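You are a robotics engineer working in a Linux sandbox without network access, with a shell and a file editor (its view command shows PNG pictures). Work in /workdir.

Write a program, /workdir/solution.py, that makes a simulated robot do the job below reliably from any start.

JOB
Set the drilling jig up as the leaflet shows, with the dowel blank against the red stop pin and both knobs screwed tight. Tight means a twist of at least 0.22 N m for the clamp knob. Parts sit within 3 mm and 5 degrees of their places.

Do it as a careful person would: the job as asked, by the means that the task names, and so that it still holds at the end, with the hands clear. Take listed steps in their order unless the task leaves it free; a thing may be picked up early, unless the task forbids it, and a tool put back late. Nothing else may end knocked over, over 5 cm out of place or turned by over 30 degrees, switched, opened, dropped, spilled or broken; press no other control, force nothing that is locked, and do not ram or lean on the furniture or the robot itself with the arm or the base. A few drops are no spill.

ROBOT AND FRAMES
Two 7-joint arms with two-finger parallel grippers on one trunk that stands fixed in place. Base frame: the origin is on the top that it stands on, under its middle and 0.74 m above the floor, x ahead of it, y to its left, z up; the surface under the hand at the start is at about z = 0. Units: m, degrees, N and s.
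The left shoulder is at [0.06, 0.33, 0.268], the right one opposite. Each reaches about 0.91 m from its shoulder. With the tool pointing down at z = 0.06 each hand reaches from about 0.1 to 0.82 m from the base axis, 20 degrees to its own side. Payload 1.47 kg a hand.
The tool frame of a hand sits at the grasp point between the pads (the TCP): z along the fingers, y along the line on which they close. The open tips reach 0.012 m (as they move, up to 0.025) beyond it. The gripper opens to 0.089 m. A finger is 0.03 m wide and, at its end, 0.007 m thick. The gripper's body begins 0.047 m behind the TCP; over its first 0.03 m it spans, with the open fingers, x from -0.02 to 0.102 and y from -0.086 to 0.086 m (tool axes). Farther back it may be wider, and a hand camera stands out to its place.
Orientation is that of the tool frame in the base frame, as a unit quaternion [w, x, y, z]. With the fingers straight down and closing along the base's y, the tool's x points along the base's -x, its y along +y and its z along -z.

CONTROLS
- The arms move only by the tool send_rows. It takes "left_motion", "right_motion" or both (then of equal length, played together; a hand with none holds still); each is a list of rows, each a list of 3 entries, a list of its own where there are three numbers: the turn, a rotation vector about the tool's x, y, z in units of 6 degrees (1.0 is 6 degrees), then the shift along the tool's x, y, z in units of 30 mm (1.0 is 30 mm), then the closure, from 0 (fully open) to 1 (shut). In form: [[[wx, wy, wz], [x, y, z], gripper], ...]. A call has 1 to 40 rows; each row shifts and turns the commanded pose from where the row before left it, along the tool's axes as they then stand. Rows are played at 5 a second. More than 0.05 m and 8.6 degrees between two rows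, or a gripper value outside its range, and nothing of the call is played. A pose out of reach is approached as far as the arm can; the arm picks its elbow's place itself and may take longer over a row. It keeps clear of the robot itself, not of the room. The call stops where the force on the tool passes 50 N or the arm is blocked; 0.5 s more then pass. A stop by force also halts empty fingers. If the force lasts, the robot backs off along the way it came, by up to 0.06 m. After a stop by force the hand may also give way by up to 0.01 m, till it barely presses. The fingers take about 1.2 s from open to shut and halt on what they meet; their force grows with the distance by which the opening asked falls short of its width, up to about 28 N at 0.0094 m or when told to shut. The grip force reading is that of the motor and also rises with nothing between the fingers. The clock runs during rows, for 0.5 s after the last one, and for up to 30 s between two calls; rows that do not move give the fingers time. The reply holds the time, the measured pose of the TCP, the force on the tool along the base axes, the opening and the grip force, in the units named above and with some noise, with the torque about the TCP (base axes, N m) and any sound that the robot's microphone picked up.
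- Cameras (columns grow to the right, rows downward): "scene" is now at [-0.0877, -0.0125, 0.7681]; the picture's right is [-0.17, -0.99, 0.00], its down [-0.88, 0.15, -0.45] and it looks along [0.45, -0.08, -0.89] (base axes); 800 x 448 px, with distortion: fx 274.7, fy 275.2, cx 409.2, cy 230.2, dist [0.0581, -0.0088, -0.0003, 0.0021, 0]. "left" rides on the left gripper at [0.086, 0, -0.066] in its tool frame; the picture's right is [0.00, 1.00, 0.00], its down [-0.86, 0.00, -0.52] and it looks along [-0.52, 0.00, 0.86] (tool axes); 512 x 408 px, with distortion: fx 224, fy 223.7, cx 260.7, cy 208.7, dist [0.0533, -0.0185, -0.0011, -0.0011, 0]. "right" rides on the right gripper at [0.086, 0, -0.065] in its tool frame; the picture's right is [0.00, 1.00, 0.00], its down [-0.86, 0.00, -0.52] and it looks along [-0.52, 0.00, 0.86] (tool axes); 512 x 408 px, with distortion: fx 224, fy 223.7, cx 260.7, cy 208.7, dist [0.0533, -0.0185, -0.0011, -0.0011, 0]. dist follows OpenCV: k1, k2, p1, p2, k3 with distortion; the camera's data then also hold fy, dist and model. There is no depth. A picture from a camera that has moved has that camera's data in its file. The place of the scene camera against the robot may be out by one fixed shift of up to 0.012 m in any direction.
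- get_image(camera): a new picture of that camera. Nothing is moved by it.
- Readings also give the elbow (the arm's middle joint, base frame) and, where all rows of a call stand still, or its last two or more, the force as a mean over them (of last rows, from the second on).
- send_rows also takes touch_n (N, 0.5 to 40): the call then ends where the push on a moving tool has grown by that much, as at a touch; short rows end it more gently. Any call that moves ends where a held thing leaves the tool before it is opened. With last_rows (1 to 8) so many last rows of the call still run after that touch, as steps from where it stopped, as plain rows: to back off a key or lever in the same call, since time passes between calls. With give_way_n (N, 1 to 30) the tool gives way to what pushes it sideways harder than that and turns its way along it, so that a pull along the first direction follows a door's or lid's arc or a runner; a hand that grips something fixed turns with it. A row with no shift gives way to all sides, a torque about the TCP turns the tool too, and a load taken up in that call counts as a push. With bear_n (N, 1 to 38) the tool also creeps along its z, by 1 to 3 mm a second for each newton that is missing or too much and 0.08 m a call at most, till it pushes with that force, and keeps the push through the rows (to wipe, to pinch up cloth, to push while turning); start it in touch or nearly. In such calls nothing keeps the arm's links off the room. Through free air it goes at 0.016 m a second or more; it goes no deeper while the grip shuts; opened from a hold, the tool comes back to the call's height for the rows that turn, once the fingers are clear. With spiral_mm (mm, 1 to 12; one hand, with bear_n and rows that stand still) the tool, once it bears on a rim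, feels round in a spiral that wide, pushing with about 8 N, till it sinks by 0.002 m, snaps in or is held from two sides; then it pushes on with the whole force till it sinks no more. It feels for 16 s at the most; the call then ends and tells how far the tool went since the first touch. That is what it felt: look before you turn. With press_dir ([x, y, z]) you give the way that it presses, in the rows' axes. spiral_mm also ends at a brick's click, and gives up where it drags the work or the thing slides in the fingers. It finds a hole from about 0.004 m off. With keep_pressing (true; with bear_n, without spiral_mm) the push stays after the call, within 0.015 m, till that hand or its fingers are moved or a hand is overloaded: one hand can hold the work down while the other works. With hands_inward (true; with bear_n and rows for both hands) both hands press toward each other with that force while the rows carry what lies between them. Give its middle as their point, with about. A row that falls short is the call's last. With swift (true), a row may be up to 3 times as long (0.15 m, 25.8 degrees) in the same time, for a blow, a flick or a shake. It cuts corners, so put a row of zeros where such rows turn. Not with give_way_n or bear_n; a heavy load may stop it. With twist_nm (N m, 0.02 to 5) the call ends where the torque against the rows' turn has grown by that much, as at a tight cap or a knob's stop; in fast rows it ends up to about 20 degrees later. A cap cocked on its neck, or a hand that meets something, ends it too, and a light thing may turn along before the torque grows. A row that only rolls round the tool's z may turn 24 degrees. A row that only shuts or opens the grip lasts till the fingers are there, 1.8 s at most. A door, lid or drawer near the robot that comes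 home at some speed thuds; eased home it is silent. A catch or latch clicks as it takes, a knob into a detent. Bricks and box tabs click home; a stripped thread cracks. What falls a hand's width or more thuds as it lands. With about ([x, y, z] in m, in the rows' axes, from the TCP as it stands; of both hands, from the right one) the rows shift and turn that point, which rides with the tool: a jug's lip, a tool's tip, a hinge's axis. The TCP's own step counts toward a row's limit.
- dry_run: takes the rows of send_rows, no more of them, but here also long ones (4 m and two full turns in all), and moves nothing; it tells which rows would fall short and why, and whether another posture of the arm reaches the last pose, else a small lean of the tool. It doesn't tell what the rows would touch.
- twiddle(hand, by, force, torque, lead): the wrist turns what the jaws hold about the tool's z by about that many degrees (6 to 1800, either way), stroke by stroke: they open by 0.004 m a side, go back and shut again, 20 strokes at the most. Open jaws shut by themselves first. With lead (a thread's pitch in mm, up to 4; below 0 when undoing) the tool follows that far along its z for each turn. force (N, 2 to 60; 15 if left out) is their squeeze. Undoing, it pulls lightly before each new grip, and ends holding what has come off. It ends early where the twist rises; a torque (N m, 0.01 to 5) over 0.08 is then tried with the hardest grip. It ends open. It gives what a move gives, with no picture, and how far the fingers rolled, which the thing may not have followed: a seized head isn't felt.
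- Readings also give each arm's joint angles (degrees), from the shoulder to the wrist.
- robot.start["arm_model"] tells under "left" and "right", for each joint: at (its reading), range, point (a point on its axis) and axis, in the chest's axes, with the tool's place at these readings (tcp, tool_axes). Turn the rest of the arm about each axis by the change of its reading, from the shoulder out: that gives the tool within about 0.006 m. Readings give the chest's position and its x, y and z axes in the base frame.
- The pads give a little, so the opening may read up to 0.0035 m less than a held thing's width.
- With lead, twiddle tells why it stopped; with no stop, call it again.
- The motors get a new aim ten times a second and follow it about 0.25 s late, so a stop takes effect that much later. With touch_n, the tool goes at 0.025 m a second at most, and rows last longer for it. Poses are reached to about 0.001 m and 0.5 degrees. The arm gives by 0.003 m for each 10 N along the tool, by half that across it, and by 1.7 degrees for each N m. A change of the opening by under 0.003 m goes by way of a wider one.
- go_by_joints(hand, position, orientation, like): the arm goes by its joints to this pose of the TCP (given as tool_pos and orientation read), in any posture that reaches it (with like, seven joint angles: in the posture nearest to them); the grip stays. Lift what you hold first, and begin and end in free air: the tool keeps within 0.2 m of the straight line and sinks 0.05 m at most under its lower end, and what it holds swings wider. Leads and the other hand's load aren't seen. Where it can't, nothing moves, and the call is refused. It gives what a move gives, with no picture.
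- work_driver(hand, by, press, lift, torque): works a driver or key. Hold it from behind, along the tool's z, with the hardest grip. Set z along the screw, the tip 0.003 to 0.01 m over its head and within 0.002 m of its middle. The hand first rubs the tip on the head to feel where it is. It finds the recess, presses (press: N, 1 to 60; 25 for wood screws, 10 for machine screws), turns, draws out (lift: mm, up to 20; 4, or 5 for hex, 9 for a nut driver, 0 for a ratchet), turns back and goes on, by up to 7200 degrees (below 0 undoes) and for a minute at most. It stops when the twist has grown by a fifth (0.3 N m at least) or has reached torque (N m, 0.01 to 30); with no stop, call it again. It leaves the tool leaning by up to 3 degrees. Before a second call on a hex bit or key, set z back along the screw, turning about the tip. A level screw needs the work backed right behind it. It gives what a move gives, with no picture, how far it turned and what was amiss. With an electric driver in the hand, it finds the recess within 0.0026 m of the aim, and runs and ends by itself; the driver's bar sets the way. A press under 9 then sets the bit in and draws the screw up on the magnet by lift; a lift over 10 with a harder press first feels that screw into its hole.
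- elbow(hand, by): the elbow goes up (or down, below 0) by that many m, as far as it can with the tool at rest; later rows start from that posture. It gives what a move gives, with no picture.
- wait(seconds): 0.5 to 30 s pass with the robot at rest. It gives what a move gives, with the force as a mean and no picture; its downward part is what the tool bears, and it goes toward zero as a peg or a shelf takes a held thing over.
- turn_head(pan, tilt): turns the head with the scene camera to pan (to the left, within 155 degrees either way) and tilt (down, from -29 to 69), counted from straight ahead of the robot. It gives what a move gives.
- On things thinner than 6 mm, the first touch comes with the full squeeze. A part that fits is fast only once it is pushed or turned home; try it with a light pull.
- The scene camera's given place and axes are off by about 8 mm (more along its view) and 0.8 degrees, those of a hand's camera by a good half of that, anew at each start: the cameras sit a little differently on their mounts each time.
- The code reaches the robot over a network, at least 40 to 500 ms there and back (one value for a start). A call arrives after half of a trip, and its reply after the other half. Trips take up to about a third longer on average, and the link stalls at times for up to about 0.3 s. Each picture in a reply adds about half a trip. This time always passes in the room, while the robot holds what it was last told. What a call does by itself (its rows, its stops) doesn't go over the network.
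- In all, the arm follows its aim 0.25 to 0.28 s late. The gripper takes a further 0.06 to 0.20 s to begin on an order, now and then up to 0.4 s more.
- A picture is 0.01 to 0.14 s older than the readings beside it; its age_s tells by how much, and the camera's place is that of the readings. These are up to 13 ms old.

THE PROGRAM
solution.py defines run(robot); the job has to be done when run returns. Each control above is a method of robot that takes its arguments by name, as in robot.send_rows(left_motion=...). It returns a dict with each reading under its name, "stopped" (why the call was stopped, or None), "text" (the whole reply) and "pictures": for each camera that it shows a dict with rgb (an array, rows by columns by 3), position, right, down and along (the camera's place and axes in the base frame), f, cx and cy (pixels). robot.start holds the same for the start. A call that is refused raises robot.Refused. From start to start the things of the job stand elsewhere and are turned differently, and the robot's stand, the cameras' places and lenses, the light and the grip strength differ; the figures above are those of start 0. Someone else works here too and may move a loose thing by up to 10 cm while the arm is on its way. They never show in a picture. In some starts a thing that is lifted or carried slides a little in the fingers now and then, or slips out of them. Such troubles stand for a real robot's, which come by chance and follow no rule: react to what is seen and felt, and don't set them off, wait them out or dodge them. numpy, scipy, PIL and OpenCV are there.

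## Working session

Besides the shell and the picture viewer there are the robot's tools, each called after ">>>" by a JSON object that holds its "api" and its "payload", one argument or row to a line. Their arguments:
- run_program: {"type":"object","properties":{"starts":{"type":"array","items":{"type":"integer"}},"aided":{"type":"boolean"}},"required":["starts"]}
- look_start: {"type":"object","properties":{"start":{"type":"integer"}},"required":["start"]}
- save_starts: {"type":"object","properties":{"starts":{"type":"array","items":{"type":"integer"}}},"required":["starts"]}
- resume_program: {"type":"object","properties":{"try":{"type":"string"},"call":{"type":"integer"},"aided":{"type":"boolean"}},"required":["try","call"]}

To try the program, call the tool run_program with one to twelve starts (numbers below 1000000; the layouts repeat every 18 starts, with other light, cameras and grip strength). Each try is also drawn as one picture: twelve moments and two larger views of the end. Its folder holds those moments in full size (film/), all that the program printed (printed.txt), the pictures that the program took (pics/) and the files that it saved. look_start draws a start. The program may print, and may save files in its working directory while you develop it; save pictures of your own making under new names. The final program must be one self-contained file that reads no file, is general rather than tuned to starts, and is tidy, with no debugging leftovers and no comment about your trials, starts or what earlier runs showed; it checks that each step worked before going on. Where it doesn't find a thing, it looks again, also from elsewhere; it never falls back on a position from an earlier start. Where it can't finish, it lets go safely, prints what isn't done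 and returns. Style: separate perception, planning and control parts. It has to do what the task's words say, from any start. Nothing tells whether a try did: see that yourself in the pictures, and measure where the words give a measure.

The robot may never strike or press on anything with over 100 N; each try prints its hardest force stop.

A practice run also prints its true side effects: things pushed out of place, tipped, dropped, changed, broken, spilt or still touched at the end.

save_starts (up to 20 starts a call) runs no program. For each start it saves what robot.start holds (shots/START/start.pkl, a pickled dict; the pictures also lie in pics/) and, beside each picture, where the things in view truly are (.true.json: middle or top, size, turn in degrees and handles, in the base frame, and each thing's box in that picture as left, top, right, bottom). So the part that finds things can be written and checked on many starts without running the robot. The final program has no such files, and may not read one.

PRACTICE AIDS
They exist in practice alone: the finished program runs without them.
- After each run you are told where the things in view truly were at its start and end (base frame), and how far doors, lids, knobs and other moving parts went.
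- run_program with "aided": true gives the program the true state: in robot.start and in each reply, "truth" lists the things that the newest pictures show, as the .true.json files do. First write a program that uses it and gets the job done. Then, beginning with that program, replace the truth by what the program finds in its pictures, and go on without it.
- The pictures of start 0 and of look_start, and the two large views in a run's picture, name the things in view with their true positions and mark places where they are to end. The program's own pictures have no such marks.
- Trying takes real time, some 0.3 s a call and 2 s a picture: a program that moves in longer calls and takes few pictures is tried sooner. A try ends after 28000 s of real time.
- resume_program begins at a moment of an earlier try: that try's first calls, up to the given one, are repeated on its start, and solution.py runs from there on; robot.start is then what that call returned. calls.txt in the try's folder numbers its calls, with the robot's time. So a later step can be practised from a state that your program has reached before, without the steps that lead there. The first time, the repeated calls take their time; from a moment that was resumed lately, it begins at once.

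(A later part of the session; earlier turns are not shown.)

```bash
cd /workdir && cat src/d_view.py src/e_fit.py src/f_find.py
```

```text
# ======================================================================================================================
# Perception
# ======================================================================================================================

class Camera:
    """A lens, and where it sits on its tool."""

    def __init__(self, picture, tool):
        self.focal = np.array([picture["f"], picture.get("fy", picture["f"])])
        self.centre = np.array([picture["cx"], picture["cy"]])
        self.distortion = np.array(picture.get("dist", np.zeros(5)), float)
        axes = np.c_[picture["right"], picture["down"], picture["along"]]
        self.mount = inverse(tool) @ pose(picture["position"], Rotation.from_matrix(axes).as_matrix())

    def project(self, points):
        """The pixels of points in the camera's frame; those behind it land far outside the picture."""
        flat = points[..., :2] / np.maximum(points[..., 2:], 1e-4)
        x, y = flat[..., 0], flat[..., 1]
        k1, k2, p1, p2, k3 = self.distortion
        r2 = np.minimum(x * x + y * y, 3.5)
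        gain = 1 + r2 * (k1 + r2 * (k2 + r2 * k3))
        bent = np.stack([x * gain + 2 * p1 * x * y + p2 * (r2 + 2 * x * x),
                         y * gain + p1 * (r2 + 2 * y * y) + 2 * p2 * x * y], -1)
        return np.where(points[..., 2:] > 1e-4, np.clip(bent * self.focal + self.centre, -9e3, 9e3), -9e3)


class View:
    """One picture, with the pose of the tool that took it and the shapes and balls that may block its sight."""

    def __init__(self, rgb, camera, tool, blockers=(), balls=np.zeros((0, 4))):
        self.rgb = np.asarray(rgb, np.float32)
        self.smooth = cv2.GaussianBlur(self.rgb, (0, 0), 0.7)
        self.camera, self.tool, self.blockers, self.balls = camera, tool, list(blockers), balls
        self._slopes = {}

    @property
    def eye(self):
        return self.tool @ self.camera.mount

    @cached_property
    def tones(self):
        """For each pixel its redness and yellowness, counted from the table's grey, and its brightness."""
        red, green, blue = np.moveaxis(np.log(self.smooth + 8), 2, 0)
        tones = np.dstack([red - green, green - blue, (red + green + blue) / 3])
        table = table_grid((0, 0.6), (-0.7, 0.5), 0.01).reshape(-1, 3)
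        seen = sample(tones[..., :2], self.pixels(table[self.shows(table)]))
        tones[..., :2] -= np.median(np.vstack([seen[np.abs(seen - 0.02).max(1) < 0.13], (0, 0)]), 0)
        return tones

    def pixels(self, points):
        return self.camera.project(carry(inverse(self.eye), points))

    def shows(self, points, blockers=()):
        """Which points are inside the picture and not blocked."""
        pixels, eye = self.pixels(points), self.eye[:3, 3]
        seen = np.all((pixels > 3) & (pixels < np.array(self.rgb.shape[1::-1]) - 4), 1)
        rays, centres = points[seen] - eye, self.balls[:, :3] - eye
        lengths = np.linalg.norm(rays, axis=1, keepdims=True)
        nearest = rays @ centres.T / lengths
        pierced = np.sum(centres ** 2, 1) - nearest ** 2 < self.balls[:, 3] ** 2
        seen[seen] = ~np.any(pierced & (nearest > 0) & (nearest < lengths), 1)
        for shape, frame in [*self.blockers, *blockers]:
            back = inverse(frame)
            seen[seen] = ~shape.hides(carry(back, points[seen]), carry(back, eye), 1 * MM)
        return seen

    def edges(self, shape, frame, blockers=()):
        """The shape's edge points in sight (in its own frame), their pixels and the edges' normals in the picture."""
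        points, tangents = shape.edges(carry(inverse(frame), self.eye[:3, 3]))
        seen = self.shows(carry(frame, points), blockers)
        points, tangents = points[seen], tangents[seen]
        pixels = self.pixels(carry(frame, points))
        steps = self.pixels(carry(frame, points + 0.1 * MM * tangents)) - pixels
        normals = steps[:, ::-1] * (1, -1) / (np.linalg.norm(steps, axis=1, keepdims=True) + 1e-12)
        return points, pixels, normals

    def edginess(self, pixels, normals, blur):
        """How clearly the picture has an edge with these normals at these pixels (-1 to 1)."""
        if blur not in self._slopes:
            soft = cv2.GaussianBlur(self.rgb, (0, 0), blur)
            gx, gy = (cv2.Sobel(soft, -1, *order, scale=max(blur, 1) / 8) for order in ((1, 0), (0, 1)))
            xx, xy, yy = (gx * gx).sum(2), (gx * gy).sum(2), (gy * gy).sum(2)
            self._slopes[blur] = np.dstack([xx - yy, 2 * xy]) / (xx + yy + EDGE_CONTRAST ** 2)[..., None]
        slopes = sample(self._slopes[blur], pixels, cv2.INTER_LINEAR)
        nx, ny = normals[..., 0], normals[..., 1]
        return slopes[..., 0] * (nx * nx - ny * ny) + slopes[..., 1] * 2 * nx * ny

    def contrast(self, pixels, normals):
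        """The change of colour per pixel along the normals."""
        first, second = sample(self.smooth, pixels - 0.6 * normals), sample(self.smooth, pixels + 0.6 * normals)
        return np.linalg.norm(second - first, axis=-1) / 1.2

    def nearest_edges(self, pixels, normals, reach):
        """How far along each normal the picture's best edge within reach lies, and how distinct it is (0 to 1)."""
        step = 0.25 if reach < 5 else 0.5
        offsets = np.arange(-reach - step, reach + 1.5 * step, step)
        spots = pixels[:, None] + offsets[:, None] * normals[:, None]
        profile = self.contrast(spots, normals[:, None])
        inner = profile[:, 1:-1]
        peaks = (inner >= profile[:, :-2]) & (inner > profile[:, 2:])
        merit = np.sqrt(inner) * peaks * np.exp(-(offsets[1:-1] / reach) ** 2)
        rows, best = np.arange(len(pixels)), merit.argmax(1) + 1
        before, top, after = profile[rows, best - 1], profile[rows, best], profile[rows, best + 1]
        fine = np.clip((after - before) / np.maximum(4 * top - 2 * before - 2 * after, 1e-6), -0.5, 0.5)
        return offsets[best] + step * fine, top ** 2 / (top ** 2 + EDGE_CONTRAST ** 2) * (merit.max(1) > 0)


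EDGE_CONTRAST = 6.0


def sample(image, pixels, interpolation=cv2.INTER_CUBIC):
    """The image's values at pixels with fractions."""
    flat = np.reshape(pixels, (-1, 2)).astype(np.float32)
    padded = np.zeros((len(flat) // 1024 + 1, 1024, 2), np.float32)
    padded.reshape(-1, 2)[:len(flat)] = flat
    values = cv2.remap(image, padded, None, interpolation, borderMode=cv2.BORDER_REPLICATE)
    return values.reshape((-1,) + image.shape[2:])[:len(flat)].reshape(np.shape(pixels)[:-1] + image.shape[2:])



def fit_edges(views, shape, place, spread, reaches, blockers=()):
    """The values, starting from zero, for which place(values, view) lays the shape's edges on those of the pictures.

    spread is how far each value is expected to stray; the edges are sought within each of the reaches (px) in turn.
    """
    spread = np.maximum(spread, 1e-7)
    values = np.zeros(len(spread))
    for reach in reaches:
        matches = []
        for view in views:
            points, pixels, normals = view.edges(shape, place(values, view), blockers)
            if len(points):
                offsets, clarity = view.nearest_edges(pixels, normals, reach)
                matches.append((view, points, pixels + offsets[:, None] * normals, normals, clarity))
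        if not matches:
            break

        def misses(trial):
            return np.concatenate([np.sum((view.pixels(carry(place(trial, view), points)) - found) * normals, 1)
                                   for view, points, found, normals, _ in matches])

        miss = misses(values)
        slopes = np.stack([(misses(values + 0.01 * step) - miss) / 0.01 for step in np.diag(spread)], 1)
        trust = np.concatenate([match[4] for match in matches])
        change = np.zeros(len(spread))
        for scale in (1.0, 0.6, 0.4, 0.3, 0.3):
            weights = trust / (1 + ((miss + slopes @ change) / (scale * reach)) ** 2) ** 2
            change = -np.linalg.solve(slopes.T @ (weights[:, None] * slopes) + np.eye(len(spread)),
                                      slopes.T @ (weights * miss) + values / spread)
        values = values + change * spread
    return values


def agreement(views, shape, frame, blockers=(), slack=1.5):
    """How well the pictures show the shape at this pose: near 0 for chance, near 1 where all its edges are there."""
    scores = []
    for view in views:
        _, pixels, normals = view.edges(shape, frame, blockers)
        if len(pixels):
            offsets, _ = view.nearest_edges(pixels, normals, slack)
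            edginess = view.edginess(pixels + offsets[:, None] * normals, normals, 0.8)
            scores.extend(edginess * np.exp(-(offsets / slack) ** 2))
    return float(np.sum(scores) / max(len(scores), 0.5 * len(shape.points)))


def search(views, shape, frames, reach, step, blockers=(), keep=3, axes=np.eye(3)[:2]):
    """The poses that best match the pictures among the frames, each slid over a grid along two axes."""
    ticks = np.arange(-round(reach / step), round(reach / step) + 1) * step
    shifts = np.stack(np.meshgrid(ticks, ticks), -1).reshape(-1, 2) @ axes
    found = []
    for frame in frames:
        total, count = np.zeros(len(shifts)), 0
        for view in views:
            points, _, normals = view.edges(shape, frame, blockers)
            some = slice(None, None, len(shape.points) // 150 + 1)
            if len(points):
                distance = np.linalg.norm(frame[:3, 3] - view.eye[:3, 3])
                blur = float(np.clip(round(step * view.camera.focal[0] / distance) / 2, 1, 4))
                pixels = view.pixels(carry(frame, points[some]) + shifts[:, None])
                total += view.edginess(pixels, normals[some], blur).sum(1)
                count += pixels.shape[1]
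        scores = total.reshape(len(ticks), -1) / (count + 20)
        peaks = np.flatnonzero(scores == ndimage.maximum_filter(scores, 3))
        found += [(scores.flat[peak], frame, shifts[peak]) for peak in peaks]
    return [shifted(frame, shift) for _, frame, shift in sorted(found, key=lambda item: -item[0])[:keep]]


def refine(views, shape, frame, spread, blockers=(), reaches=(4, 3, 2, 1.5), axes=np.eye(3)):
    """The pose near the frame that fits the pictures best, and its agreement.

    spread is how far it may stray along, and then about, the axes.
    """
    def place(values, _=None):
        return pose(frame[:3, 3] + values[:3] @ axes, Rotation.from_rotvec(values[3:] @ axes).as_matrix() @ frame[:3, :3])

    best = place(fit_edges(views, shape, place, spread, reaches, blockers))
    return best, agreement(views, shape, best, blockers)


def has_colour(tones, colour):
    red, yellow = tones[..., 0], tones[..., 1]
    (least_red, most_red), (least_yellow, most_yellow) = COLOURS[colour]
    return (red > least_red) & (red < most_red) & (yellow > least_yellow) & (yellow < most_yellow)


COLOURS = {"brown": ((0.15, 0.45), (0.07, 0.4)), "pale wood": ((-0.06, 0.26), (0.07, 0.42)),
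           "teal": ((-2, -0.2), (-0.3, 0.2)), "red": ((0.5, 3), (-0.2, 0.5)), "grey": ((-0.1, 0.12), (-0.1, 0.14))}


def cue(view, colour):
    """Where the picture may show a thing of this colour; on the grey table, grey things show by their edges."""
    coloured = has_colour(view.tones, colour).astype(np.float32)
    if colour != "grey":
        return coloured
    slope = ndimage.gaussian_gradient_magnitude(view.tones[..., 2], 0.8)
    inserts_filled = cv2.erode(cv2.dilate(coloured, np.ones((11, 11))), np.ones((13, 13)))
    return inserts_filled * np.clip(slope / 0.04 - 0.3, 0, 1)


def mosaic(views, grid, value, blockers=(), unseen=0.0):
    """For each point of the grid, the mean of value(view, points) over the views that show it."""
    points = grid.reshape(-1, 3)
    total, count = np.full(len(points), 1e-3 * unseen), np.full(len(points), 1e-3)
    for view in views:
        seen = np.concatenate([view.shows(batch, blockers) for batch in np.array_split(points, 16)])
        total[seen] += value(view, points[seen])
        count += seen
    return (total / count).reshape(grid.shape[:2])


def peaks(scores, grid, apart, count):
    """The grid's cells with the highest scores above zero, each one a distance apart from the better ones."""
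    scores, found = scores.copy(), []
    while len(found) < count and scores.max() > 0:
        found.append(np.unravel_index(scores.argmax(), scores.shape))
        scores[np.linalg.norm(grid - grid[found[-1]], axis=2) < apart] = 0
    return found


def distinct(fits, apart):
    """The poses with their scores, the best first, but for those that lie close to a better one."""
    kept = []
    for frame, score in sorted(fits, key=lambda fit: -fit[1]):
        if all(separation(frame, other)[0] > apart for other, _ in kept):
            kept.append((frame, score))
    return kept


def footprint_filter(shape, frame, step):
    """Weights on a level grid that reward the shape's footprint, and count a margin round it against it."""
    corners = [carry(frame, solid)[:, :2] - frame[:2, 3] for solid in shape.hulls]
    half = int((np.abs(np.vstack(corners)).max() + 12 * MM) / step) + 1
    inside = np.zeros((2 * half + 1,) * 2, np.uint8)
    for solid in corners:
        cv2.fillConvexPoly(inside, cv2.convexHull(np.int32(16 * (solid[:, ::-1] / step + half))), 1, shift=4)
    beyond = ndimage.distance_transform_edt(1 - inside) * step
    margin = (beyond > 4 * MM) & (beyond <= 12 * MM)
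    return np.float32(inside / inside.sum() - 0.6 * margin / margin.sum())


def turn_step(shape):
    """The turn that moves the shape's farthest corner by a few millimetres."""
    return min(6 * MM / np.linalg.norm(shape.corners - shape.corners.mean(0), axis=1).max(), 15 * DEG)


def period_of(kind, frame):
    """The turn about the vertical that leaves a part in this pose looking the same."""
    return kind.period * DEG if abs(frame[2, 2]) > 0.99 else 2 * np.pi


def spots(views, kind, rest, area, count, blockers=()):
    """The likeliest poses of a part in an area by its colour and footprint, with scores; rest has its height and tilt."""
    step = 3 * MM
    grid = table_grid(*area, step, carry(rest, np.array(kind.marks) * MM)[:, 2].mean())
    cues = {view: cue(view, kind.colour) for view in views}
    share = np.float32(mosaic(views, grid, lambda view, points: sample(cues[view], view.pixels(points)), blockers))
    frames = [upright(yaw=yaw) @ rest for yaw in np.arange(0, period_of(kind, rest) + 1e-3, turn_step(kind.shape))]
    scores = np.array([cv2.filter2D(share, -1, footprint_filter(kind.shape, frame, step)) for frame in frames])
    turns, scores = scores.argmax(0), scores.max(0)
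    return [(shifted(frames[turns[cell]], grid[cell] * (1, 1, 0)), scores[cell])
            for cell in peaks(scores - 0.04, grid, 0.02, count)]


def likeness(views, kind, frame, blockers=()):
    """How well the pictures show the part at this pose, in its edges and in its colour (0 to 1)."""
    marks = carry(frame, np.array(kind.marks) * MM)
    tones = np.vstack([sample(view.tones, view.pixels(marks))[view.shows(marks, blockers)] for view in views])
    coloured = np.mean(has_colour(tones, kind.colour)) if len(tones) else 0.5
    return agreement(views, kind.shape, frame, blockers) * min(0.3 + 1.4 * coloured, 1)


def nearest_views(views, points, blockers):
    """The few views that show the points best."""
    merits = {view: view.shows(points, blockers).mean() / np.linalg.norm(view.eye[:3, 3] - points.mean(0))
              for view in views}
    return sorted((view for view in views if merits[view] > 0), key=merits.get)[-4:]


def pinpoint(views, kind, guess, reach, swing, blockers=()):
    """The part's pose within reach and swing of a guess that has its height and tilt, and how like it the pictures are."""
    views = nearest_views(views, carry(guess, np.array(kind.marks) * MM), blockers)
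    if not views:
        return guess, 0.0
    swing, step = min(swing, period_of(kind, guess) / 2), turn_step(kind.shape)
    turns = np.arange(-round(swing / step), round(swing / step) + 1) * step
    frames = [pose(guess[:3, 3], rot_z(turn) @ guess[:3, :3]) for turn in turns]
    grain = np.clip(min(np.linalg.norm(view.eye[:3, 3] - guess[:3, 3]) for view in views) / 100, 1.5 * MM, 3 * MM)
    fits = [refine(views, kind.shape, frame, [3 * MM, 3 * MM, 0, 0, 0, min(swing, 0.1)], blockers, (3, 2, 1.5, 1.5))[0]
            for frame in search(views, kind.shape, frames, reach, grain, blockers)]
    fits = [(frame, likeness(views, kind, frame, blockers)) for frame in fits]
    return max(fits, key=lambda fit: fit[1], default=(guess, 0.0))


def find_in_hand(view, kind, guess, blockers):
    """The pose of a held part, which may have slid or swung between the pads, and how like it the picture is."""
    axes, pads = view.tool[:3, :3].T, carry(view.tool, (0, 0, 0.012))
    frames = [pose(pads) @ nudge(np.r_[0, 0, 0, swing * DEG * axes[1]]) @ pose(-pads) @ guess
              for swing in range(-24, 25, 4)]
    spread = [1.5 * MM, 0.3 * MM, 1.5 * MM, 0.002, 0.02, 0.002]
    fits = []
    for frame in [guess] + search([view], kind.shape, frames, 0.012, 1.5 * MM, blockers, 4, axes[::2]):
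        frame = refine([view], kind.shape, frame, spread, blockers, (4, 3, 2, 1.5, 1.5), axes)[0]
        fits.append((frame, likeness([view], kind, frame, blockers)))
    dbg('   in hand', *[fmt(inverse(guess) @ f) + ' %.2f' % s for f, s in fits[:3]])  #dbg
    best = max(fits, key=lambda fit: fit[1])
    return best if best[1] > fits[0][1] + (0.15 if fits[0][1] > 0.3 else 0.05) else fits[0]


def find_seated(views, kind, seat, blockers):
    """The pose of a part that has been put in its seat, and how like it the pictures are."""
    frame = pinpoint(views, kind, seat, 0.002, np.pi if kind is KNOB else 0, blockers)[0]
    frame = refine(views, kind.shape, frame, [2 * MM] * 3 + [0.03] * 3, blockers)[0]
    return frame, likeness(views, kind, frame, blockers)


def find_parts(views, kind, rest, area, blockers=()):
    """The places in the area that look like the part in this rest, as poses and likenesses, the best first."""
    guesses = spots(views, kind, rest, area, 36 if kind.colour == "grey" else 8, blockers)
    swing = (6 if kind is DOWEL else 60) * DEG
    return distinct([pinpoint(views, kind, guess, 0.015, swing, blockers) for guess, _ in guesses], 0.02)


def attitudes(kind):
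    """Rotations that cover all the ways in which a part can be turned, a coarse step apart."""
    step = min(2.2 * turn_step(kind.shape), 18 * DEG)
    for tilt in np.arange(0, kind.steepest * DEG + step / 2, step):
        for heading in np.linspace(0, 2 * np.pi, round(2 * np.pi * abs(np.sin(tilt)) / step) or 1, endpoint=False):
            for spin in np.arange(0, kind.period * DEG or step, step):
                yield rot_z(heading) @ rot_y(tilt) @ rot_z(spin - heading)


def find_askew(views, kind, middle, blockers):
    """Poses in which the pictures may show a part that has its middle near a point, in whatever attitude."""
    frames = [kind.turned(pose(middle - kind.middle), turn) for turn in attitudes(kind)]
    frames = search(views, kind.shape, frames, 0.016, 4 * MM, blockers, min(120, len(frames) // 3))
    frames = [shifted(frame, rise * MM * UP) for frame in frames for rise in (-14, -7, 0, 7, 14)]
    return [loosened(views, kind, frame, blockers) for frame in search(views, kind.shape, frames, 0.006, 3 * MM, blockers, 30)]


def loosened(views, kind, frame, blockers):
    """The pose near this one that fits best if the part may also rise and tilt."""
    return refine(views, kind.shape, frame, [5 * MM] * 3 + [0.15] * 3, blockers, (5, 4, 3, 2, 1.5, 1.5))[0]


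def sight_of(views, kind, frame, blockers):
    """How many whole sights of the part the pictures would hold if it lay in this pose."""
    return sum(len(view.edges(kind.shape, frame, blockers)[0]) for view in views) / kind.shape.usual_count


class Fit:
    """A pose in which the pictures may show a part. A free fit is marked down, as it always suits them a little better."""

    def __init__(self, views, kind, frame, blockers, free=False):
        self.frame, self.middle = kind.squared(frame), carry(frame, kind.middle)
        self.score = likeness(views, kind, frame, blockers) - 0.06 * free
        self.sight = sight_of(views, kind, frame, blockers)
        self.credible = self.score > kind.sure and self.sight > 1.0
        self.convincing = self.score > kind.sure + 0.12 and self.sight > 2.0

    @property
    def evidence(self):
        """How many of the pictures' edges it accounts for; the outline alone may suit several attitudes."""
        return self.sight * (self.score - 0.3) * (1.2 if tilt_of(self.frame) < 5 * DEG else 1)


def leads(views, kind, area, blockers):
    """The points in the area at which the pictures most suggest the part's middle, the likeliest first."""
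    found = [spot for level in np.arange(0, STUD_TOP, 14) * MM
             for spot in spots(views, kind, kind.lying(level=level), area, 8, blockers)]
    return [carry(frame, kind.middle) for frame, _ in distinct(found, 0.03)]


def find_wall(views, base, blockers):
    """The y of the table's edge to the right of the jig and its leaflet, where the wall begins."""
    grid = table_grid((0.1, 0.6), (-1.1, min(base[1, 3] - 0.26, -0.42)), 2 * MM)[::3, ::-1]

    def change(view, points):
        pixels = view.pixels(points)
        along = view.pixels(points + (MM, 0, 0)) - pixels
        return view.contrast(pixels, along[:, ::-1] * (1, -1) / np.linalg.norm(along, axis=1, keepdims=True))

    edges = []
    for view in views:
        changes = mosaic([view], grid, change, blockers, unseen=-1)
        lines = [y for y, line in zip(grid[0, :, 1], changes.T)
                 if np.sum(line >= 0) > 25 and np.percentile(line[line >= 0], 35) > 4]
        edges += lines[:1]
    dbg('   wall', np.array(edges) / MM)  #dbg
    return float(np.median(edges)) if edges else None


def find_leaflets(views):
    """The leaflets that stand at the back of the table: each shows as a long step from its grey to paper white."""
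    step = 4 * MM
    grid = table_grid((0.25, 0.7), (-1.0, 1.0), step)

    def rises(view, points):
        table, paper = (sample(view.tones, view.pixels(points + (x * MM, 0, 0))) for x in (-9, 9))
        return (paper[:, 2] - table[:, 2] > 0.15) & has_colour(paper, "grey")

    foot = ndimage.maximum_filter1d(mosaic(views, grid, rises, unseen=0.3), 3, 0)
    inner, outer = (ndimage.uniform_filter1d(foot, round(width / step), 1) for width in (0.42, 0.54))
    scores = ndimage.gaussian_filter(2 * inner - 0.54 / 0.42 * outer, 1.5)
    feet = grid[(scores == ndimage.maximum_filter(scores, (7, 61))) & (scores > 0.25)]
    frames = [refine(views, LEAFLET, pose(foot), [4 * MM, 10 * MM, 0, 0, 0, 0.02], reaches=(8, 6, 4, 3))[0]
              for foot in feet]
    fits = distinct([(frame, agreement(views, LEAFLET, frame, slack=3)) for frame in frames], 0.4)
    dbg('   leaflets', [fmt(f)[:13] + ' %.2f' % s for f, s in fits])  #dbg
    return [frame for frame, score in fits if score > 0.45]


def find_base(views):
    """The jig's base, to a centimetre or so."""
    guesses = []
    for spot, _ in spots(views, JIG, np.eye(4), ((0.0, 0.7), (-0.7, 0.5)), 1):
        for end in (0, 180):
            frames = [spot @ upright(yaw=(end + turn) * DEG) for turn in range(-15, 16, 3)]
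            guesses += search(views, BASE, frames, 0.06, 0.006)
    best, most = None, 0.4
    for guess in guesses:
        fits = [refine([view], BASE, guess, [0.01] * 3 + [0.005, 0.005, 0.03], reaches=(6, 4, 3, 2)) for view in views]
        frame, score = max(fits, key=lambda fit: fit[1])
        if score > most:
            best, most = upright(*frame[:2, 3], 0, yaw_of(frame)), score
    dbg('   base', best is not None and fmt(best), round(most, 2))  #dbg
    return best


def calibrate(views, base, base_known):
    """Sets the mount of the views' camera so that all of them see the base at one place, which is returned."""
    camera, corners = views[0].camera, BASE.corners[::5]
    sightings = []
    for view in views:
        guesses = search([view], BASE, [base @ upright(yaw=yaw * DEG) for yaw in (-2, 0, 2)], 0.024, 0.003)
        fits = [refine([view], BASE, guess, [0.005] * 3 + [0.01] * 3, reaches=(6, 4, 3, 2, 1.5)) for guess in guesses]
        frame, score = max(fits, key=lambda fit: fit[1], default=(base, 0))
        dbg('   sighting', fmt(frame), round(score, 2))  #dbg
        if score > 0.35 and len(view.edges(BASE, frame)[0]) > 0.25 * len(BASE.points):
            sightings.append((view, inverse(view.eye) @ frame))
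    if len(sightings) < 3:
        return None
    spread = np.array([4 * MM] * 3 + [0.7 * DEG] * 3 + [1e-5 if base_known else 0.02] * 3)

    def moved_base(values):
        return base @ upright(values[6], values[7], 0, values[8])

    def misses(values):
        gaps = [carry(view.eye @ nudge(values[:6]) @ seen, corners) - carry(moved_base(values), corners)
                for view, seen in sightings]
        return np.r_[np.ravel(gaps) / MM, values / spread]

    values = least_squares(misses, np.zeros(9), loss="soft_l1", x_scale=spread).x
    camera.mount, base = camera.mount @ nudge(values[:6]), moved_base(values)
    dbg('   handeye', values[:3] / MM, values[3:6] / DEG, fmt(base))  #dbg
    views = [view for view, _ in sightings]
    values = fit_edges(views, BASE, lambda trial, view: view.eye @ inverse(view.eye @ nudge(trial[:6])) @ moved_base(trial),
                       spread, (3, 2, 1.5, 1.5))
    camera.mount, base = camera.mount @ nudge(values[:6]), moved_base(values)
    dbg('   joint', values[:3] / MM, values[3:6] / DEG, fmt(base), [round(agreement([v], BASE, base), 2) for v in views])  #dbg
    return base if agreement(views, BASE, base) > 0.4 else None
```

```bash
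cd /workdir && cat src/h_plan.py
```

```text
def solids_of(shape, frame, margin):
    """The shape's convex solids at this pose, grown by a margin, each as the normals and offsets of its faces."""
    return [(normals @ frame[:3, :3].T, offsets + normals @ frame[:3, :3].T @ frame[:3, 3] + margin)
            for normals, offsets in shape.solids]


def behind(normal, offset):
    """The solid that fills everything behind a plane."""
    return np.array([normal], float), np.array([offset])


class Obstacles:
    def __init__(self, solids):
        self.normals, self.offsets = (np.concatenate(column) for column in zip(*solids))
        self.firsts = np.cumsum([0] + [len(offsets) for _, offsets in solids[:-1]])

    def distances(self, points):
        """At least how far each point is from the nearest solid."""
        batches = np.array_split(points.reshape(-1, 3), points.size // 1500 + 1)
        return np.concatenate([np.maximum.reduceat(batch @ self.normals.T - self.offsets, self.firsts, 1).min(1)
                               for batch in batches]).reshape(points.shape[:-1])


class Planner:
    """Chooses postures and ways for one arm among convex solids and the balls that fill the other arm.

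    berth is the distance to keep between the robot's own parts.
    """

    def __init__(self, arm, solids, other_arm, berth=0.02):
        self.arm, self.obstacles, self.other_arm, self.berth = arm, Obstacles(solids), other_arm, berth

    def gaps(self, balls, berth):
        """The free distance round each ball; the bigger ones are less sure of their place."""
        room = self.obstacles.distances(balls[..., :3]) - balls[..., 3]
        unsure = np.interp(balls[..., 3], [0.015, 0.045], [0, 0.01])
        return np.minimum(room - unsure, ball_gaps(balls, self.other_arm) - berth)

    def clearance(self, joints, on_tool, closer=0.0):
        """The free distance round each ball of the arm, from the room and from the arm's own first links."""
        balls, berth = self.arm.balls(joints, on_tool), self.berth - closer
        gaps, outer = self.gaps(balls, berth), balls[..., FIRST_WRIST_BALL:, :]
        own = np.minimum(ball_gaps(outer, self.arm.column), ball_gaps(outer, balls[..., :len(UPPER_ARM_BALLS), :]))
        gaps[..., FIRST_WRIST_BALL:] = np.minimum(gaps[..., FIRST_WRIST_BALL:], own - berth)
        return gaps

    def strain(self, joints):
        """How awkward postures are: near a joint's end, with the elbow swung aside, or with it close to something."""
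        cramped = np.maximum(1 - self.arm.margins(joints) / EASY_MARGINS, 0)
        shoulder, elbow, wrist, _ = (origin for origin, _ in self.arm.links(joints))
        sideways = np.cross(wrist - shoulder, UP)
        swing = np.sum((elbow - shoulder) * sideways, -1) / (np.linalg.norm(sideways, axis=-1) + 1e-6)
        room = self.clearance(joints, np.zeros((0, 4)))[..., 2:].min(-1)
        return (6 * np.sum(cramped ** 2, -1) + 8 * np.abs(swing) + 10 * np.maximum(0.4 - elbow[..., 2], 0)
                + 0.4 * np.abs(joints[..., 2]) + 0.25 * np.abs(joints[..., 4]) + 30 * np.maximum(0.04 - room, 0))

    def stance(self, tools, on_tool, near=None):
        """The cost and the postures of the easiest way for the tool to pass through nearby poses, or None."""
        spare = min(self.gaps(moved_balls(on_tool, tool[:3, 3], tool[:3, :3]), self.berth).min() for tool in tools)
        if spare < 0:
            return None
        costs, chains = None, []
        for tool in tools:
            joints = self.arm.postures(tool, 5 * DEG)
            joints = joints[self.arm.margins(joints).min(1) > 4 * DEG]
            joints = joints[self.clearance(joints, on_tool[on_tool[:, 3] > 0.01]).min(1) > 0]
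            if not len(joints):
                return None
            strain = self.strain(joints) / len(tools)
            if costs is None:
                costs, chains = strain + (0 if near is None else effort(joints, near)), joints[:, None]
            else:
                steps = np.abs(joints[:, None] - chains[:, -1]).max(2)
                total = costs + np.where(steps < 40 * DEG, 0.5 * steps, np.inf)
                costs = total.min(1) + strain
                chains = np.concatenate([chains[total.argmin(1)], joints[:, None]], 1)
        cost = costs.min() + 200 * max(0.006 - spare, 0)
        return (cost, chains[costs.argmin()]) if np.isfinite(cost) else None

    def rolls(self, joints, on_tool):
        """The postures through which the last joint alone can roll the tool clockwise, for one stroke at a knob."""
        postures = joints + np.outer(np.arange(0, 121, 10) * DEG, np.eye(7)[6]) * self.arm.clockwise
        free = (self.clearance(postures, on_tool, 5 * MM).min(1) > 0) & (self.arm.margins(postures)[:, 6] > 22 * DEG)
        return postures[:np.argmin(np.r_[free, False])]

    def raised(self, joints):
        """The nearest posture with the tool somewhat higher."""
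        postures = self.arm.postures(shifted(self.arm.tool(joints), 0.07 * UP), 5 * DEG)
        return min(postures, key=lambda posture: effort(posture, joints), default=joints)

    def route(self, start, goal, on_tool):
        """Postures that lead from start to goal in straight lines of the joints, or None.

        What is too close to something at either end may stay as close, and no closer, on its way out.
        """
        pinched = [np.minimum(self.clearance(end, on_tool) - 2 * MM, 0) for end in (start, goal)]
        leeway = np.where(np.arange(len(pinched[0])) < FIRST_WRIST_BALL, 1.5, 0.25)

        def free(first, last):
            joints = np.linspace(first, last, int(effort(first, last) / 0.012) + 2)
            allowed = [(effort(joints, end)[:, None] < leeway) * depth for end, depth in zip((start, goal), pinched)]
            return np.all(self.clearance(joints, on_tool) >= np.minimum(*allowed))

        trees = [[[end], [end, above]] if free(end, above := self.raised(end)) else [[end]] for end in (start, goal)]
        way = next((out + back[::-1] for out in trees[0] for back in trees[1] if free(out[-1], back[-1])), None)
        chance = np.random.default_rng(0)
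        for attempt in range(0 if way else 1200):
            grown, other = trees[attempt % 2], trees[1 - attempt % 2]
            wish = start + chance.random() * (goal - start) + chance.normal(size=7) * min(0.1 + attempt / 200, 1.2)
            wish = np.clip(wish, self.arm.limits[:, 0] + 6 * DEG, self.arm.limits[:, 1] - 6 * DEG)
            branch = min(grown, key=lambda branch: effort(branch[-1], wish))
            tip = branch[-1] + (wish - branch[-1]) * min(1, chance.uniform(0.1, 0.5) / effort(wish, branch[-1]))
            if free(branch[-1], tip):
                grown.append(branch + [tip])
                facing = min(other, key=lambda branch: effort(branch[-1], tip))
                if free(tip, facing[-1]):
                    way = (grown[-1] + facing[::-1])[::-1 if attempt % 2 else 1]
                    break
        if way is None:
            return None
        kept = [0]
        while kept[-1] < len(way) - 1:
            kept.append(next(index for index in range(len(way) - 1, kept[-1], -1)
                             if index == kept[-1] + 1 or free(way[kept[-1]], way[index])))
        return [way[index] for index in kept[1:]]


EASY_MARGINS = DEG * np.array([25, 20, 25, 16, 30, 20, 45])
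SWEEP = np.array([0.45, 0.45, 0.3, 0.4, 0.2, 0.25, 0.08])


def effort(joints, others):
    """About how far the arm sweeps between postures."""
    return np.abs(joints - others) @ SWEEP


class Room:
    """What is known of the table: the wall beside it, the leaflets, the jig, the parts and their holders."""

    def __init__(self):
        self.wall, self.base, self.leaflets, self.holders, self.parts = None, None, [], [], kit()
        self.doubt = 12 * MM

    @property
    def back(self):
        return min([frame[0, 3] + 0.193 for frame in self.leaflets], default=0.55)

    @property
    def area(self):
        return (0.0, self.back), (self.wall, self.base[1, 3] + 0.5)

    def seat(self, part):
        return self.base @ pose(np.array(part.seat) * MM)

    def over_jig(self, point, margin=0.0):
        return bool(np.all(np.abs(carry(inverse(self.base), point)[:2]) < BASE.corners.max(0)[:2] + margin))

    def hover(self, frame):
        """The height to which a part is lifted from this pose, and from which it is lowered to it."""
        return 0.122 if self.over_jig(frame[:3, 3]) else PASSING_HEIGHT + 0.012

    def free_spots(self, part):
        """Poses on the table with room round them for the part: some near it, then some that both arms reach."""
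        grid = table_grid((0.18, 0.5), (self.wall + 0.08, self.base[1, 3] + 0.28), 0.02, 0.01).reshape(-1, 3)
        spots = [pose(point * (1, 1, 0), self.base[:3, :3]) for point in grid]
        outline = np.array([carry(spot, part.kind.shape.corners * (1, 1, 0) + 0.01 * UP) for spot in spots])
        room = Obstacles(self.solids(part)[1:]).distances(outline).min(1)
        columns = np.linalg.norm(np.abs(grid[:, :2]) - (0.06, 0.33), axis=1)
        costs = (np.linalg.norm(grid - (part.frame[:3, 3] + self.base[:3, 3]) / 2, axis=1)
                 + 3 * np.maximum(0.27 - columns, 0) + 8 * np.maximum(0.055 - room, 0))
        near, shared = (peaks(np.where(room > 0.025, 1 / cost, 0)[None], grid[None], 0.06, 4)
                        for cost in (costs, costs + 4 * np.maximum(np.abs(grid[:, 1]) - 0.15, 0)))
        return [spots[index] for _, index in dict.fromkeys(near + shared)]

    def allows(self, part, frame):
        """Whether the part can lie in this pose: on something, and not in anything that has no hollows."""
        def distances(points, things):
            solids = [solid for shape, place in things for solid in solids_of(shape, place, 0.0)]
            return Obstacles([behind(UP, 0.0), *solids]).distances(carry(frame, points))

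        outside = np.vstack([part.kind.shape.corners, part.kind.shape.points])
        whole = [(other.kind.shape, other.frame) for other in self.loose(part) if other not in self.holders]
        whole += [thing for thing in self.fixtures() if thing[0] is not BASE]
        bearing = [thing for thing in self.things(part, holders=True) if thing[0] is not LEAFLET]
        return (np.mean(distances(np.vstack([outside, (outside + part.kind.middle) / 2]), whole) < -2 * MM) < 0.1
                and distances(outside, bearing).min() < 5 * MM)

    def loose(self, but):
        return [part for part in self.holders + self.parts if part.frame is not None and not part.seated and part is not but]

    def fixtures(self):
        return [(STAND, np.eye(4)), (BASE, self.base)] + [(LEAFLET, frame) for frame in self.leaflets]

    def things(self, but=None, holders=False):
        return self.fixtures() + [(part.kind.shape, part.frame) for part in self.parts + self.holders * holders
                                  if part.frame is not None and part is not but]

    def solids(self, but=None, passing=False):
        """All that the arm must keep clear of; in passing, it keeps above whatever else may lie on the table."""
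        solids = [behind(UP, PASSING_HEIGHT if passing else 0.0), behind((0, 1, 0), self.wall + 2 * MM + self.doubt),
                  behind((-1, 0, 0), 8 * MM + self.doubt - self.back)]
        for shape, frame in self.things(but, holders=True):
            margin = {LEAFLET: 4 * MM + self.doubt, STAND: 7 * MM}.get(shape, 0.5 * MM)
            solids += solids_of(shape, frame, margin + (8 * MM if passing else 0))
        return solids


PASSING_HEIGHT = 0.066


def load_balls(shape, grip):
    """Points all over a held thing, as balls in the tool's frame."""
    points = carry(grip, np.vstack([shape.corners[::2], shape.points[::6]] + [rod[0] for rod in shape.rods]))
    return np.c_[points, np.zeros(len(points))]


def viewpoints(point, height, heading):
    """Poses of the tool at this height from which its camera looks down on the point, each with a cost."""
    for turn, slant in itertools.product((0, -20, 20, -40, 40), (15, 0, 28, 38)):
        yaw, ahead = (heading + turn) * DEG, (height + 0.066) * np.tan(slant * DEG) - 0.086
        yield hanging(np.r_[point[:2], height] + ahead * rot_z(yaw)[:, 0], yaw), abs(turn) / 30 + abs(slant - 15) / 20


def waiting_postures(planner):
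    """Easy postures in which an arm waits high on its own side, and the strain of each."""
    arm, found = planner.arm, []
    for bearing, reach, height in itertools.product(range(-20, 91, 15), (0.17, 0.25), (0.34, 0.44)):
        yaw = np.sign(arm.shoulder[1]) * bearing * DEG
        found.append(arm.postures(hanging(arm.shoulder * (1, 1, 0) + reach * rot_z(yaw)[:, 0] + height * UP, yaw)))
    joints = np.vstack(found)
    joints = joints[(arm.margins(joints).min(1) > 10 * DEG) & (np.abs(joints[:, 4]) < 90 * DEG)]
    joints = joints[planner.clearance(joints, hand_balls(FULL_GAP)).min(1) > 5 * MM]
    return joints, planner.strain(joints)


def turns_of(period):
    """The turns about its z axis that bring a part with this period into a like pose."""
    return [upright(yaw=yaw * DEG) for yaw in range(0, 360, period or 15)]


def lowest(shape, frame):
    return carry(frame, shape.corners)[:, 2].min()


def grips_for(shape, pinch, lean, floors):
    """The part's poses in a tool that leans so far about its closing axis, the deepest holds first.

    Each floor is a direction in the part's frame, and the height along it below which the fingertips may not reach.
    """
    axes, width, holds = pinch.axes(lean), pinch.width * MM, []
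    tips = np.array([0.015, width / 2 + 0.011])
    for aside in np.array([0, -5, 5, -9, 9, -12, 12]) * MM:
        middle = np.array(pinch.contact) * MM + aside * axes[:, 0]
        deepest = min([0.014] + [(middle @ up - tips @ np.abs(up @ axes[:, :2]) - height) / -(axes[:, 2] @ up)
                                 for up, height in floors])
        for depth in [deepest, *np.arange(deepest - 3 * MM, 2 * MM, -3 * MM)]:
            holds.append((depth - 0.22 * abs(aside), middle + (depth - tip_reach(width)) * axes[:, 2]))
    own, balls = Obstacles(shape.solids), hand_balls(width + 0.005)
    tools = [pose(position, axes) for merit, position in sorted(holds, key=lambda hold: -hold[0]) if merit > -2 * MM]
    return [inverse(tool) for tool in tools if np.all(own.distances(carry(tool, balls[:, :3])) > 0.6 * balls[:, 3])]


def floor_under(shape, frame):
    """The floor for the fingertips when the part stands in this pose."""
    return frame[2, :3], (shape.corners @ frame[2, :3]).min() + 1.3 * MM


def backed_off(tool, rise):
    """The tool so much higher, by a way that keeps what lies between its pads in their middle."""
    way = UP - tool[2, 1] * tool[:3, 1]
    return shifted(tool, rise * way / way[2])


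def slant_of(tool):
    return np.pi - tilt_of(tool)


def stage_of(frame):
    """0 for a part that is about upright, 1 for one on its side, 2 for one on its head."""
    return round(tilt_of(frame) / (90 * DEG))


@dataclass
class Stand:
    """How an arm holds a part at one place: the part's pose, and the arm's postures above it and at it."""
    cost: float
    frame: np.ndarray
    postures: np.ndarray
    opening: float
    stroke: float = 0.0  # how far the tool can roll there


@dataclass
class Transfer:
    """One way to move a part."""
    cost: float
    side: str
    width: float
    grip: np.ndarray
    start: Stand
    goal: Stand
    to_seat: bool

    def holds(self):
        """The hand and the pose of its tool at either end."""
        return [(self.side, stand.frame @ inverse(self.grip)) for stand in (self.start, self.goal)]


class Mover:
    """Plans how the arms bring one part to its seat: at once, or by way of a free spot on the table.

    A thorough one tries many more holds, and lets the robot's parts come closer to each other.
    """

    def __init__(self, room, part, arms, joints, balked, thorough):
        self.room, self.part, self.kind, self.joints, self.balked = room, part, part.kind, joints, balked
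        self.patience, berth = (60, 0.013) if thorough else (1, 0.02)
        self.planners = {side: Planner(arms[side], room.solids(part), arms[other].fixed_balls, berth)
                         for side, other in itertools.permutations(arms)}
        self.stances = {}

    def stand(self, side, frames, grip, width, near):
        """The easiest way to hold the part at one of its like poses, or None."""
        options = []
        for frame in frames:
            tool = frame @ inverse(grip)
            rise = max(self.room.hover(frame) - lowest(self.kind.shape, frame), 0.03)
            balks = sum(side == who and distance < 0.02 and angle < 25 * DEG
                        for who, (distance, angle) in ((who, separation(tool, at)) for who, at in self.balked))
            for spare in (0.012, 0.006):
                opening = min(width + spare, FULL_GAP)
                key = (side, tool.tobytes(), rise, opening, near.tobytes())
                if key not in self.stances:
                    self.stances[key] = self.planners[side].stance([backed_off(tool, rise), tool], hand_balls(opening), near)
                if stance := self.stances[key]:
                    options.append(Stand(stance[0] + (0.012 - spare) * 200 + 2 * balks, frame, stance[1], opening))
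                    break
        return min(options, key=lambda option: option.cost, default=None)

    def stand_to_turn(self, side, frames, grip, width, near):
        """The same for a knob on its stud, where the tool also needs room to roll."""
        options = []
        for stand in filter(None, (self.stand(side, [frame], grip, width, near) for frame in frames)):
            rolls = self.planners[side].rolls(stand.postures[1], hand_balls(width + 0.009))
            if len(rolls) > 3:
                stand.stroke = abs(rolls[-1, 6] - rolls[0, 6])
                stand.cost += 120 * DEG / stand.stroke - 1
                stand.postures = np.vstack([stand.postures, rolls[3::3]])
                options.append(stand)
        return min(options, key=lambda option: option.cost, default=None)

    def turning(self):
        """The easiest way to take hold of a knob that is on its stud, or None."""
        pinch, options = self.kind.pinches[0], []
        grip, width = grips_for(self.kind.shape, pinch, 0, [(UP, pinch.floor * MM)])[0], pinch.width * MM
        for side in self.planners:
            if stand := self.stand_to_turn(side, self.seats(), grip, width, self.joints[side]):
                options.append(Transfer(stand.cost, side, width, grip, stand, stand, True))
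        return min(options, key=lambda option: option.cost, default=None)

    def seats(self):
        return [self.room.seat(self.part) @ turn for turn in turns_of(0 if self.kind is KNOB else self.kind.period)]

    def holds(self, start, pinch, lean, floors):
        """The grips by which the part can be taken from this pose, each with the like poses that it suits."""
        axes, groups = pinch.axes(lean), {}
        spins = (0, 15, -15, 25, -25) if self.kind is DOWEL else (0,)
        frames = [self.kind.turned(start, rot_x(spin * DEG)) @ turn
                  for spin in spins for turn in turns_of(self.kind.period)]
        leanings = [(abs(frame[2, :3] @ axes[:, 1]), slant_of(frame[:3, :3] @ axes)) for frame in frames]
        for (sideways, slant), frame in sorted(zip(leanings, frames), key=lambda item: tuple(np.round(item[0], 2))):
            if sideways < np.sin(40 * DEG) and slant < MOST_SLANT:
                groups.setdefault(tuple(np.round(frame[2, :3], 2)), []).append(frame)
        for frames in groups.values():
            for grip in grips_for(self.kind.shape, pinch, lean, floors + [floor_under(self.kind.shape, frames[0])]):
                yield grip, frames

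    def transfers(self, start, goals, leans, to_seat):
        """The ways to take the part from a pose to one of the goals, with the tool leaning on it by these angles."""
        for side, pinch, lean in itertools.product(self.planners, self.kind.pinches, leans):
            axes, width = pinch.axes(lean), pinch.width * MM
            ends = [goal for goal in goals
                    if abs(goal[2, :3] @ axes[:, 1]) < 0.15 and slant_of(goal[:3, :3] @ axes) < MOST_SLANT]
            if not ends:
                continue
            up, floor = floor_under(self.kind.shape, ends[0])
            floors = [(up, pinch.floor * MM if to_seat else floor - lowest(self.kind.shape, ends[0]))]
            for grip, starts in itertools.islice(self.holds(start, pinch, lean, floors), self.patience):
                if first := self.stand(side, starts, grip, width, self.joints[side]):
                    stand = self.stand_to_turn if to_seat and self.kind is KNOB else self.stand
                    last = stand(side, ends, grip, width, first.postures[0])
                    dbg('   option', side, pinch.heading, lean, to_seat, round(first.cost, 1), last and round(last.cost, 1))  #dbg
                    if last:
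                        slants = sum(slant_of(end.frame @ inverse(grip)) for end in (first, last))
                        cost = first.cost + last.cost + pinch.cost + slants / (20 * DEG)
                        yield Transfer(cost, side, width, grip, first, last, to_seat)
                    break

    def easiest(self, start, goals, leans, to_seat):
        """The easiest transfer to one of the goals, or None; the leans are tried in turn until one is easy."""
        options = []
        for lean in leans:
            options += self.transfers(start, goals, {lean % 360, -lean % 360}, to_seat)
            if any(option.cost < EASY for option in options):
                break
        return min(options, key=lambda option: option.cost, default=None)

    def rests(self, spot, stage):
        """The poses of this stage in which the part can be laid down at a spot."""
        frames = [frame for frame in map(self.kind.lying, ((0, 0), *self.kind.tumbles)) if stage_of(frame) == stage]
        if stage == 0:
            return [spot @ turn @ frames[0] for turn in turns_of(self.kind.period)]
        return [spot @ turn @ frame @ flip for turn in turns_of(30) for frame in frames for flip in turns_of(180)]

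    def onward(self, start, spots):
        """The easiest transfer to the seat or, for a tumbled part, to a more upright rest at one of the spots."""
        stage = stage_of(start)
        if stage == 0:
            return self.easiest(start, self.seats(), (0,) if self.kind is KNOB else (0, 15, 30), True)
        if self.kind is PIN:
            return self.easiest(start, self.seats(), LEANS[1], True)
        rise = 6 * MM * UP * (self.kind is WASHER)  # the leaning fingers reach below so thin a part
        ways = (self.easiest(start, self.rests(shifted(spot, rise), stage - 1), LEANS[2 * stage - 1], False)
                for spot in spots)
        return next(filter(None, ways), None)

    def relay(self, start, spots):
        """The easiest transfer of the part, as upright as it is, to a spot from which its way on is easy."""
        stage = stage_of(start)
        for spot in spots:
            goals = self.rests(spot, stage)
            if stage == 1:
                goals = sorted((goal for goal in goals if goal[0, 2] < -0.7), key=lambda goal: goal[0, 2])
            if transfer := self.easiest(start, goals, LEANS[2 * stage], False):
                onward = self.onward(transfer.goal.frame, [spot])
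                if onward and onward.cost < self.tolerable(stage):
                    return transfer
        return None

    @staticmethod
    def tolerable(stage):
        return EASY * (2.5 if stage else 2)

    def best(self):
        """The transfer to make next, or None."""
        start, spots = self.part.frame, self.room.free_spots(self.part)
        onward = self.onward(start, spots)
        if onward and onward.cost < self.tolerable(stage_of(start)):
            return onward
        relay = self.relay(start, spots)
        return relay if relay and (onward is None or relay.cost + EASY < onward.cost) else onward


EASY, MOST_SLANT = 7.0, 63 * DEG
# The tool's leans on a part (degrees), by the sum of its stages where it is taken and where it is laid down.
LEANS = [(0, 15, 30, 45, 58), (45, 30, 58), (90, 75, 105, 60, 120, 45, 135), (135, 150, 122), (180, 165, 150, 135)]
```

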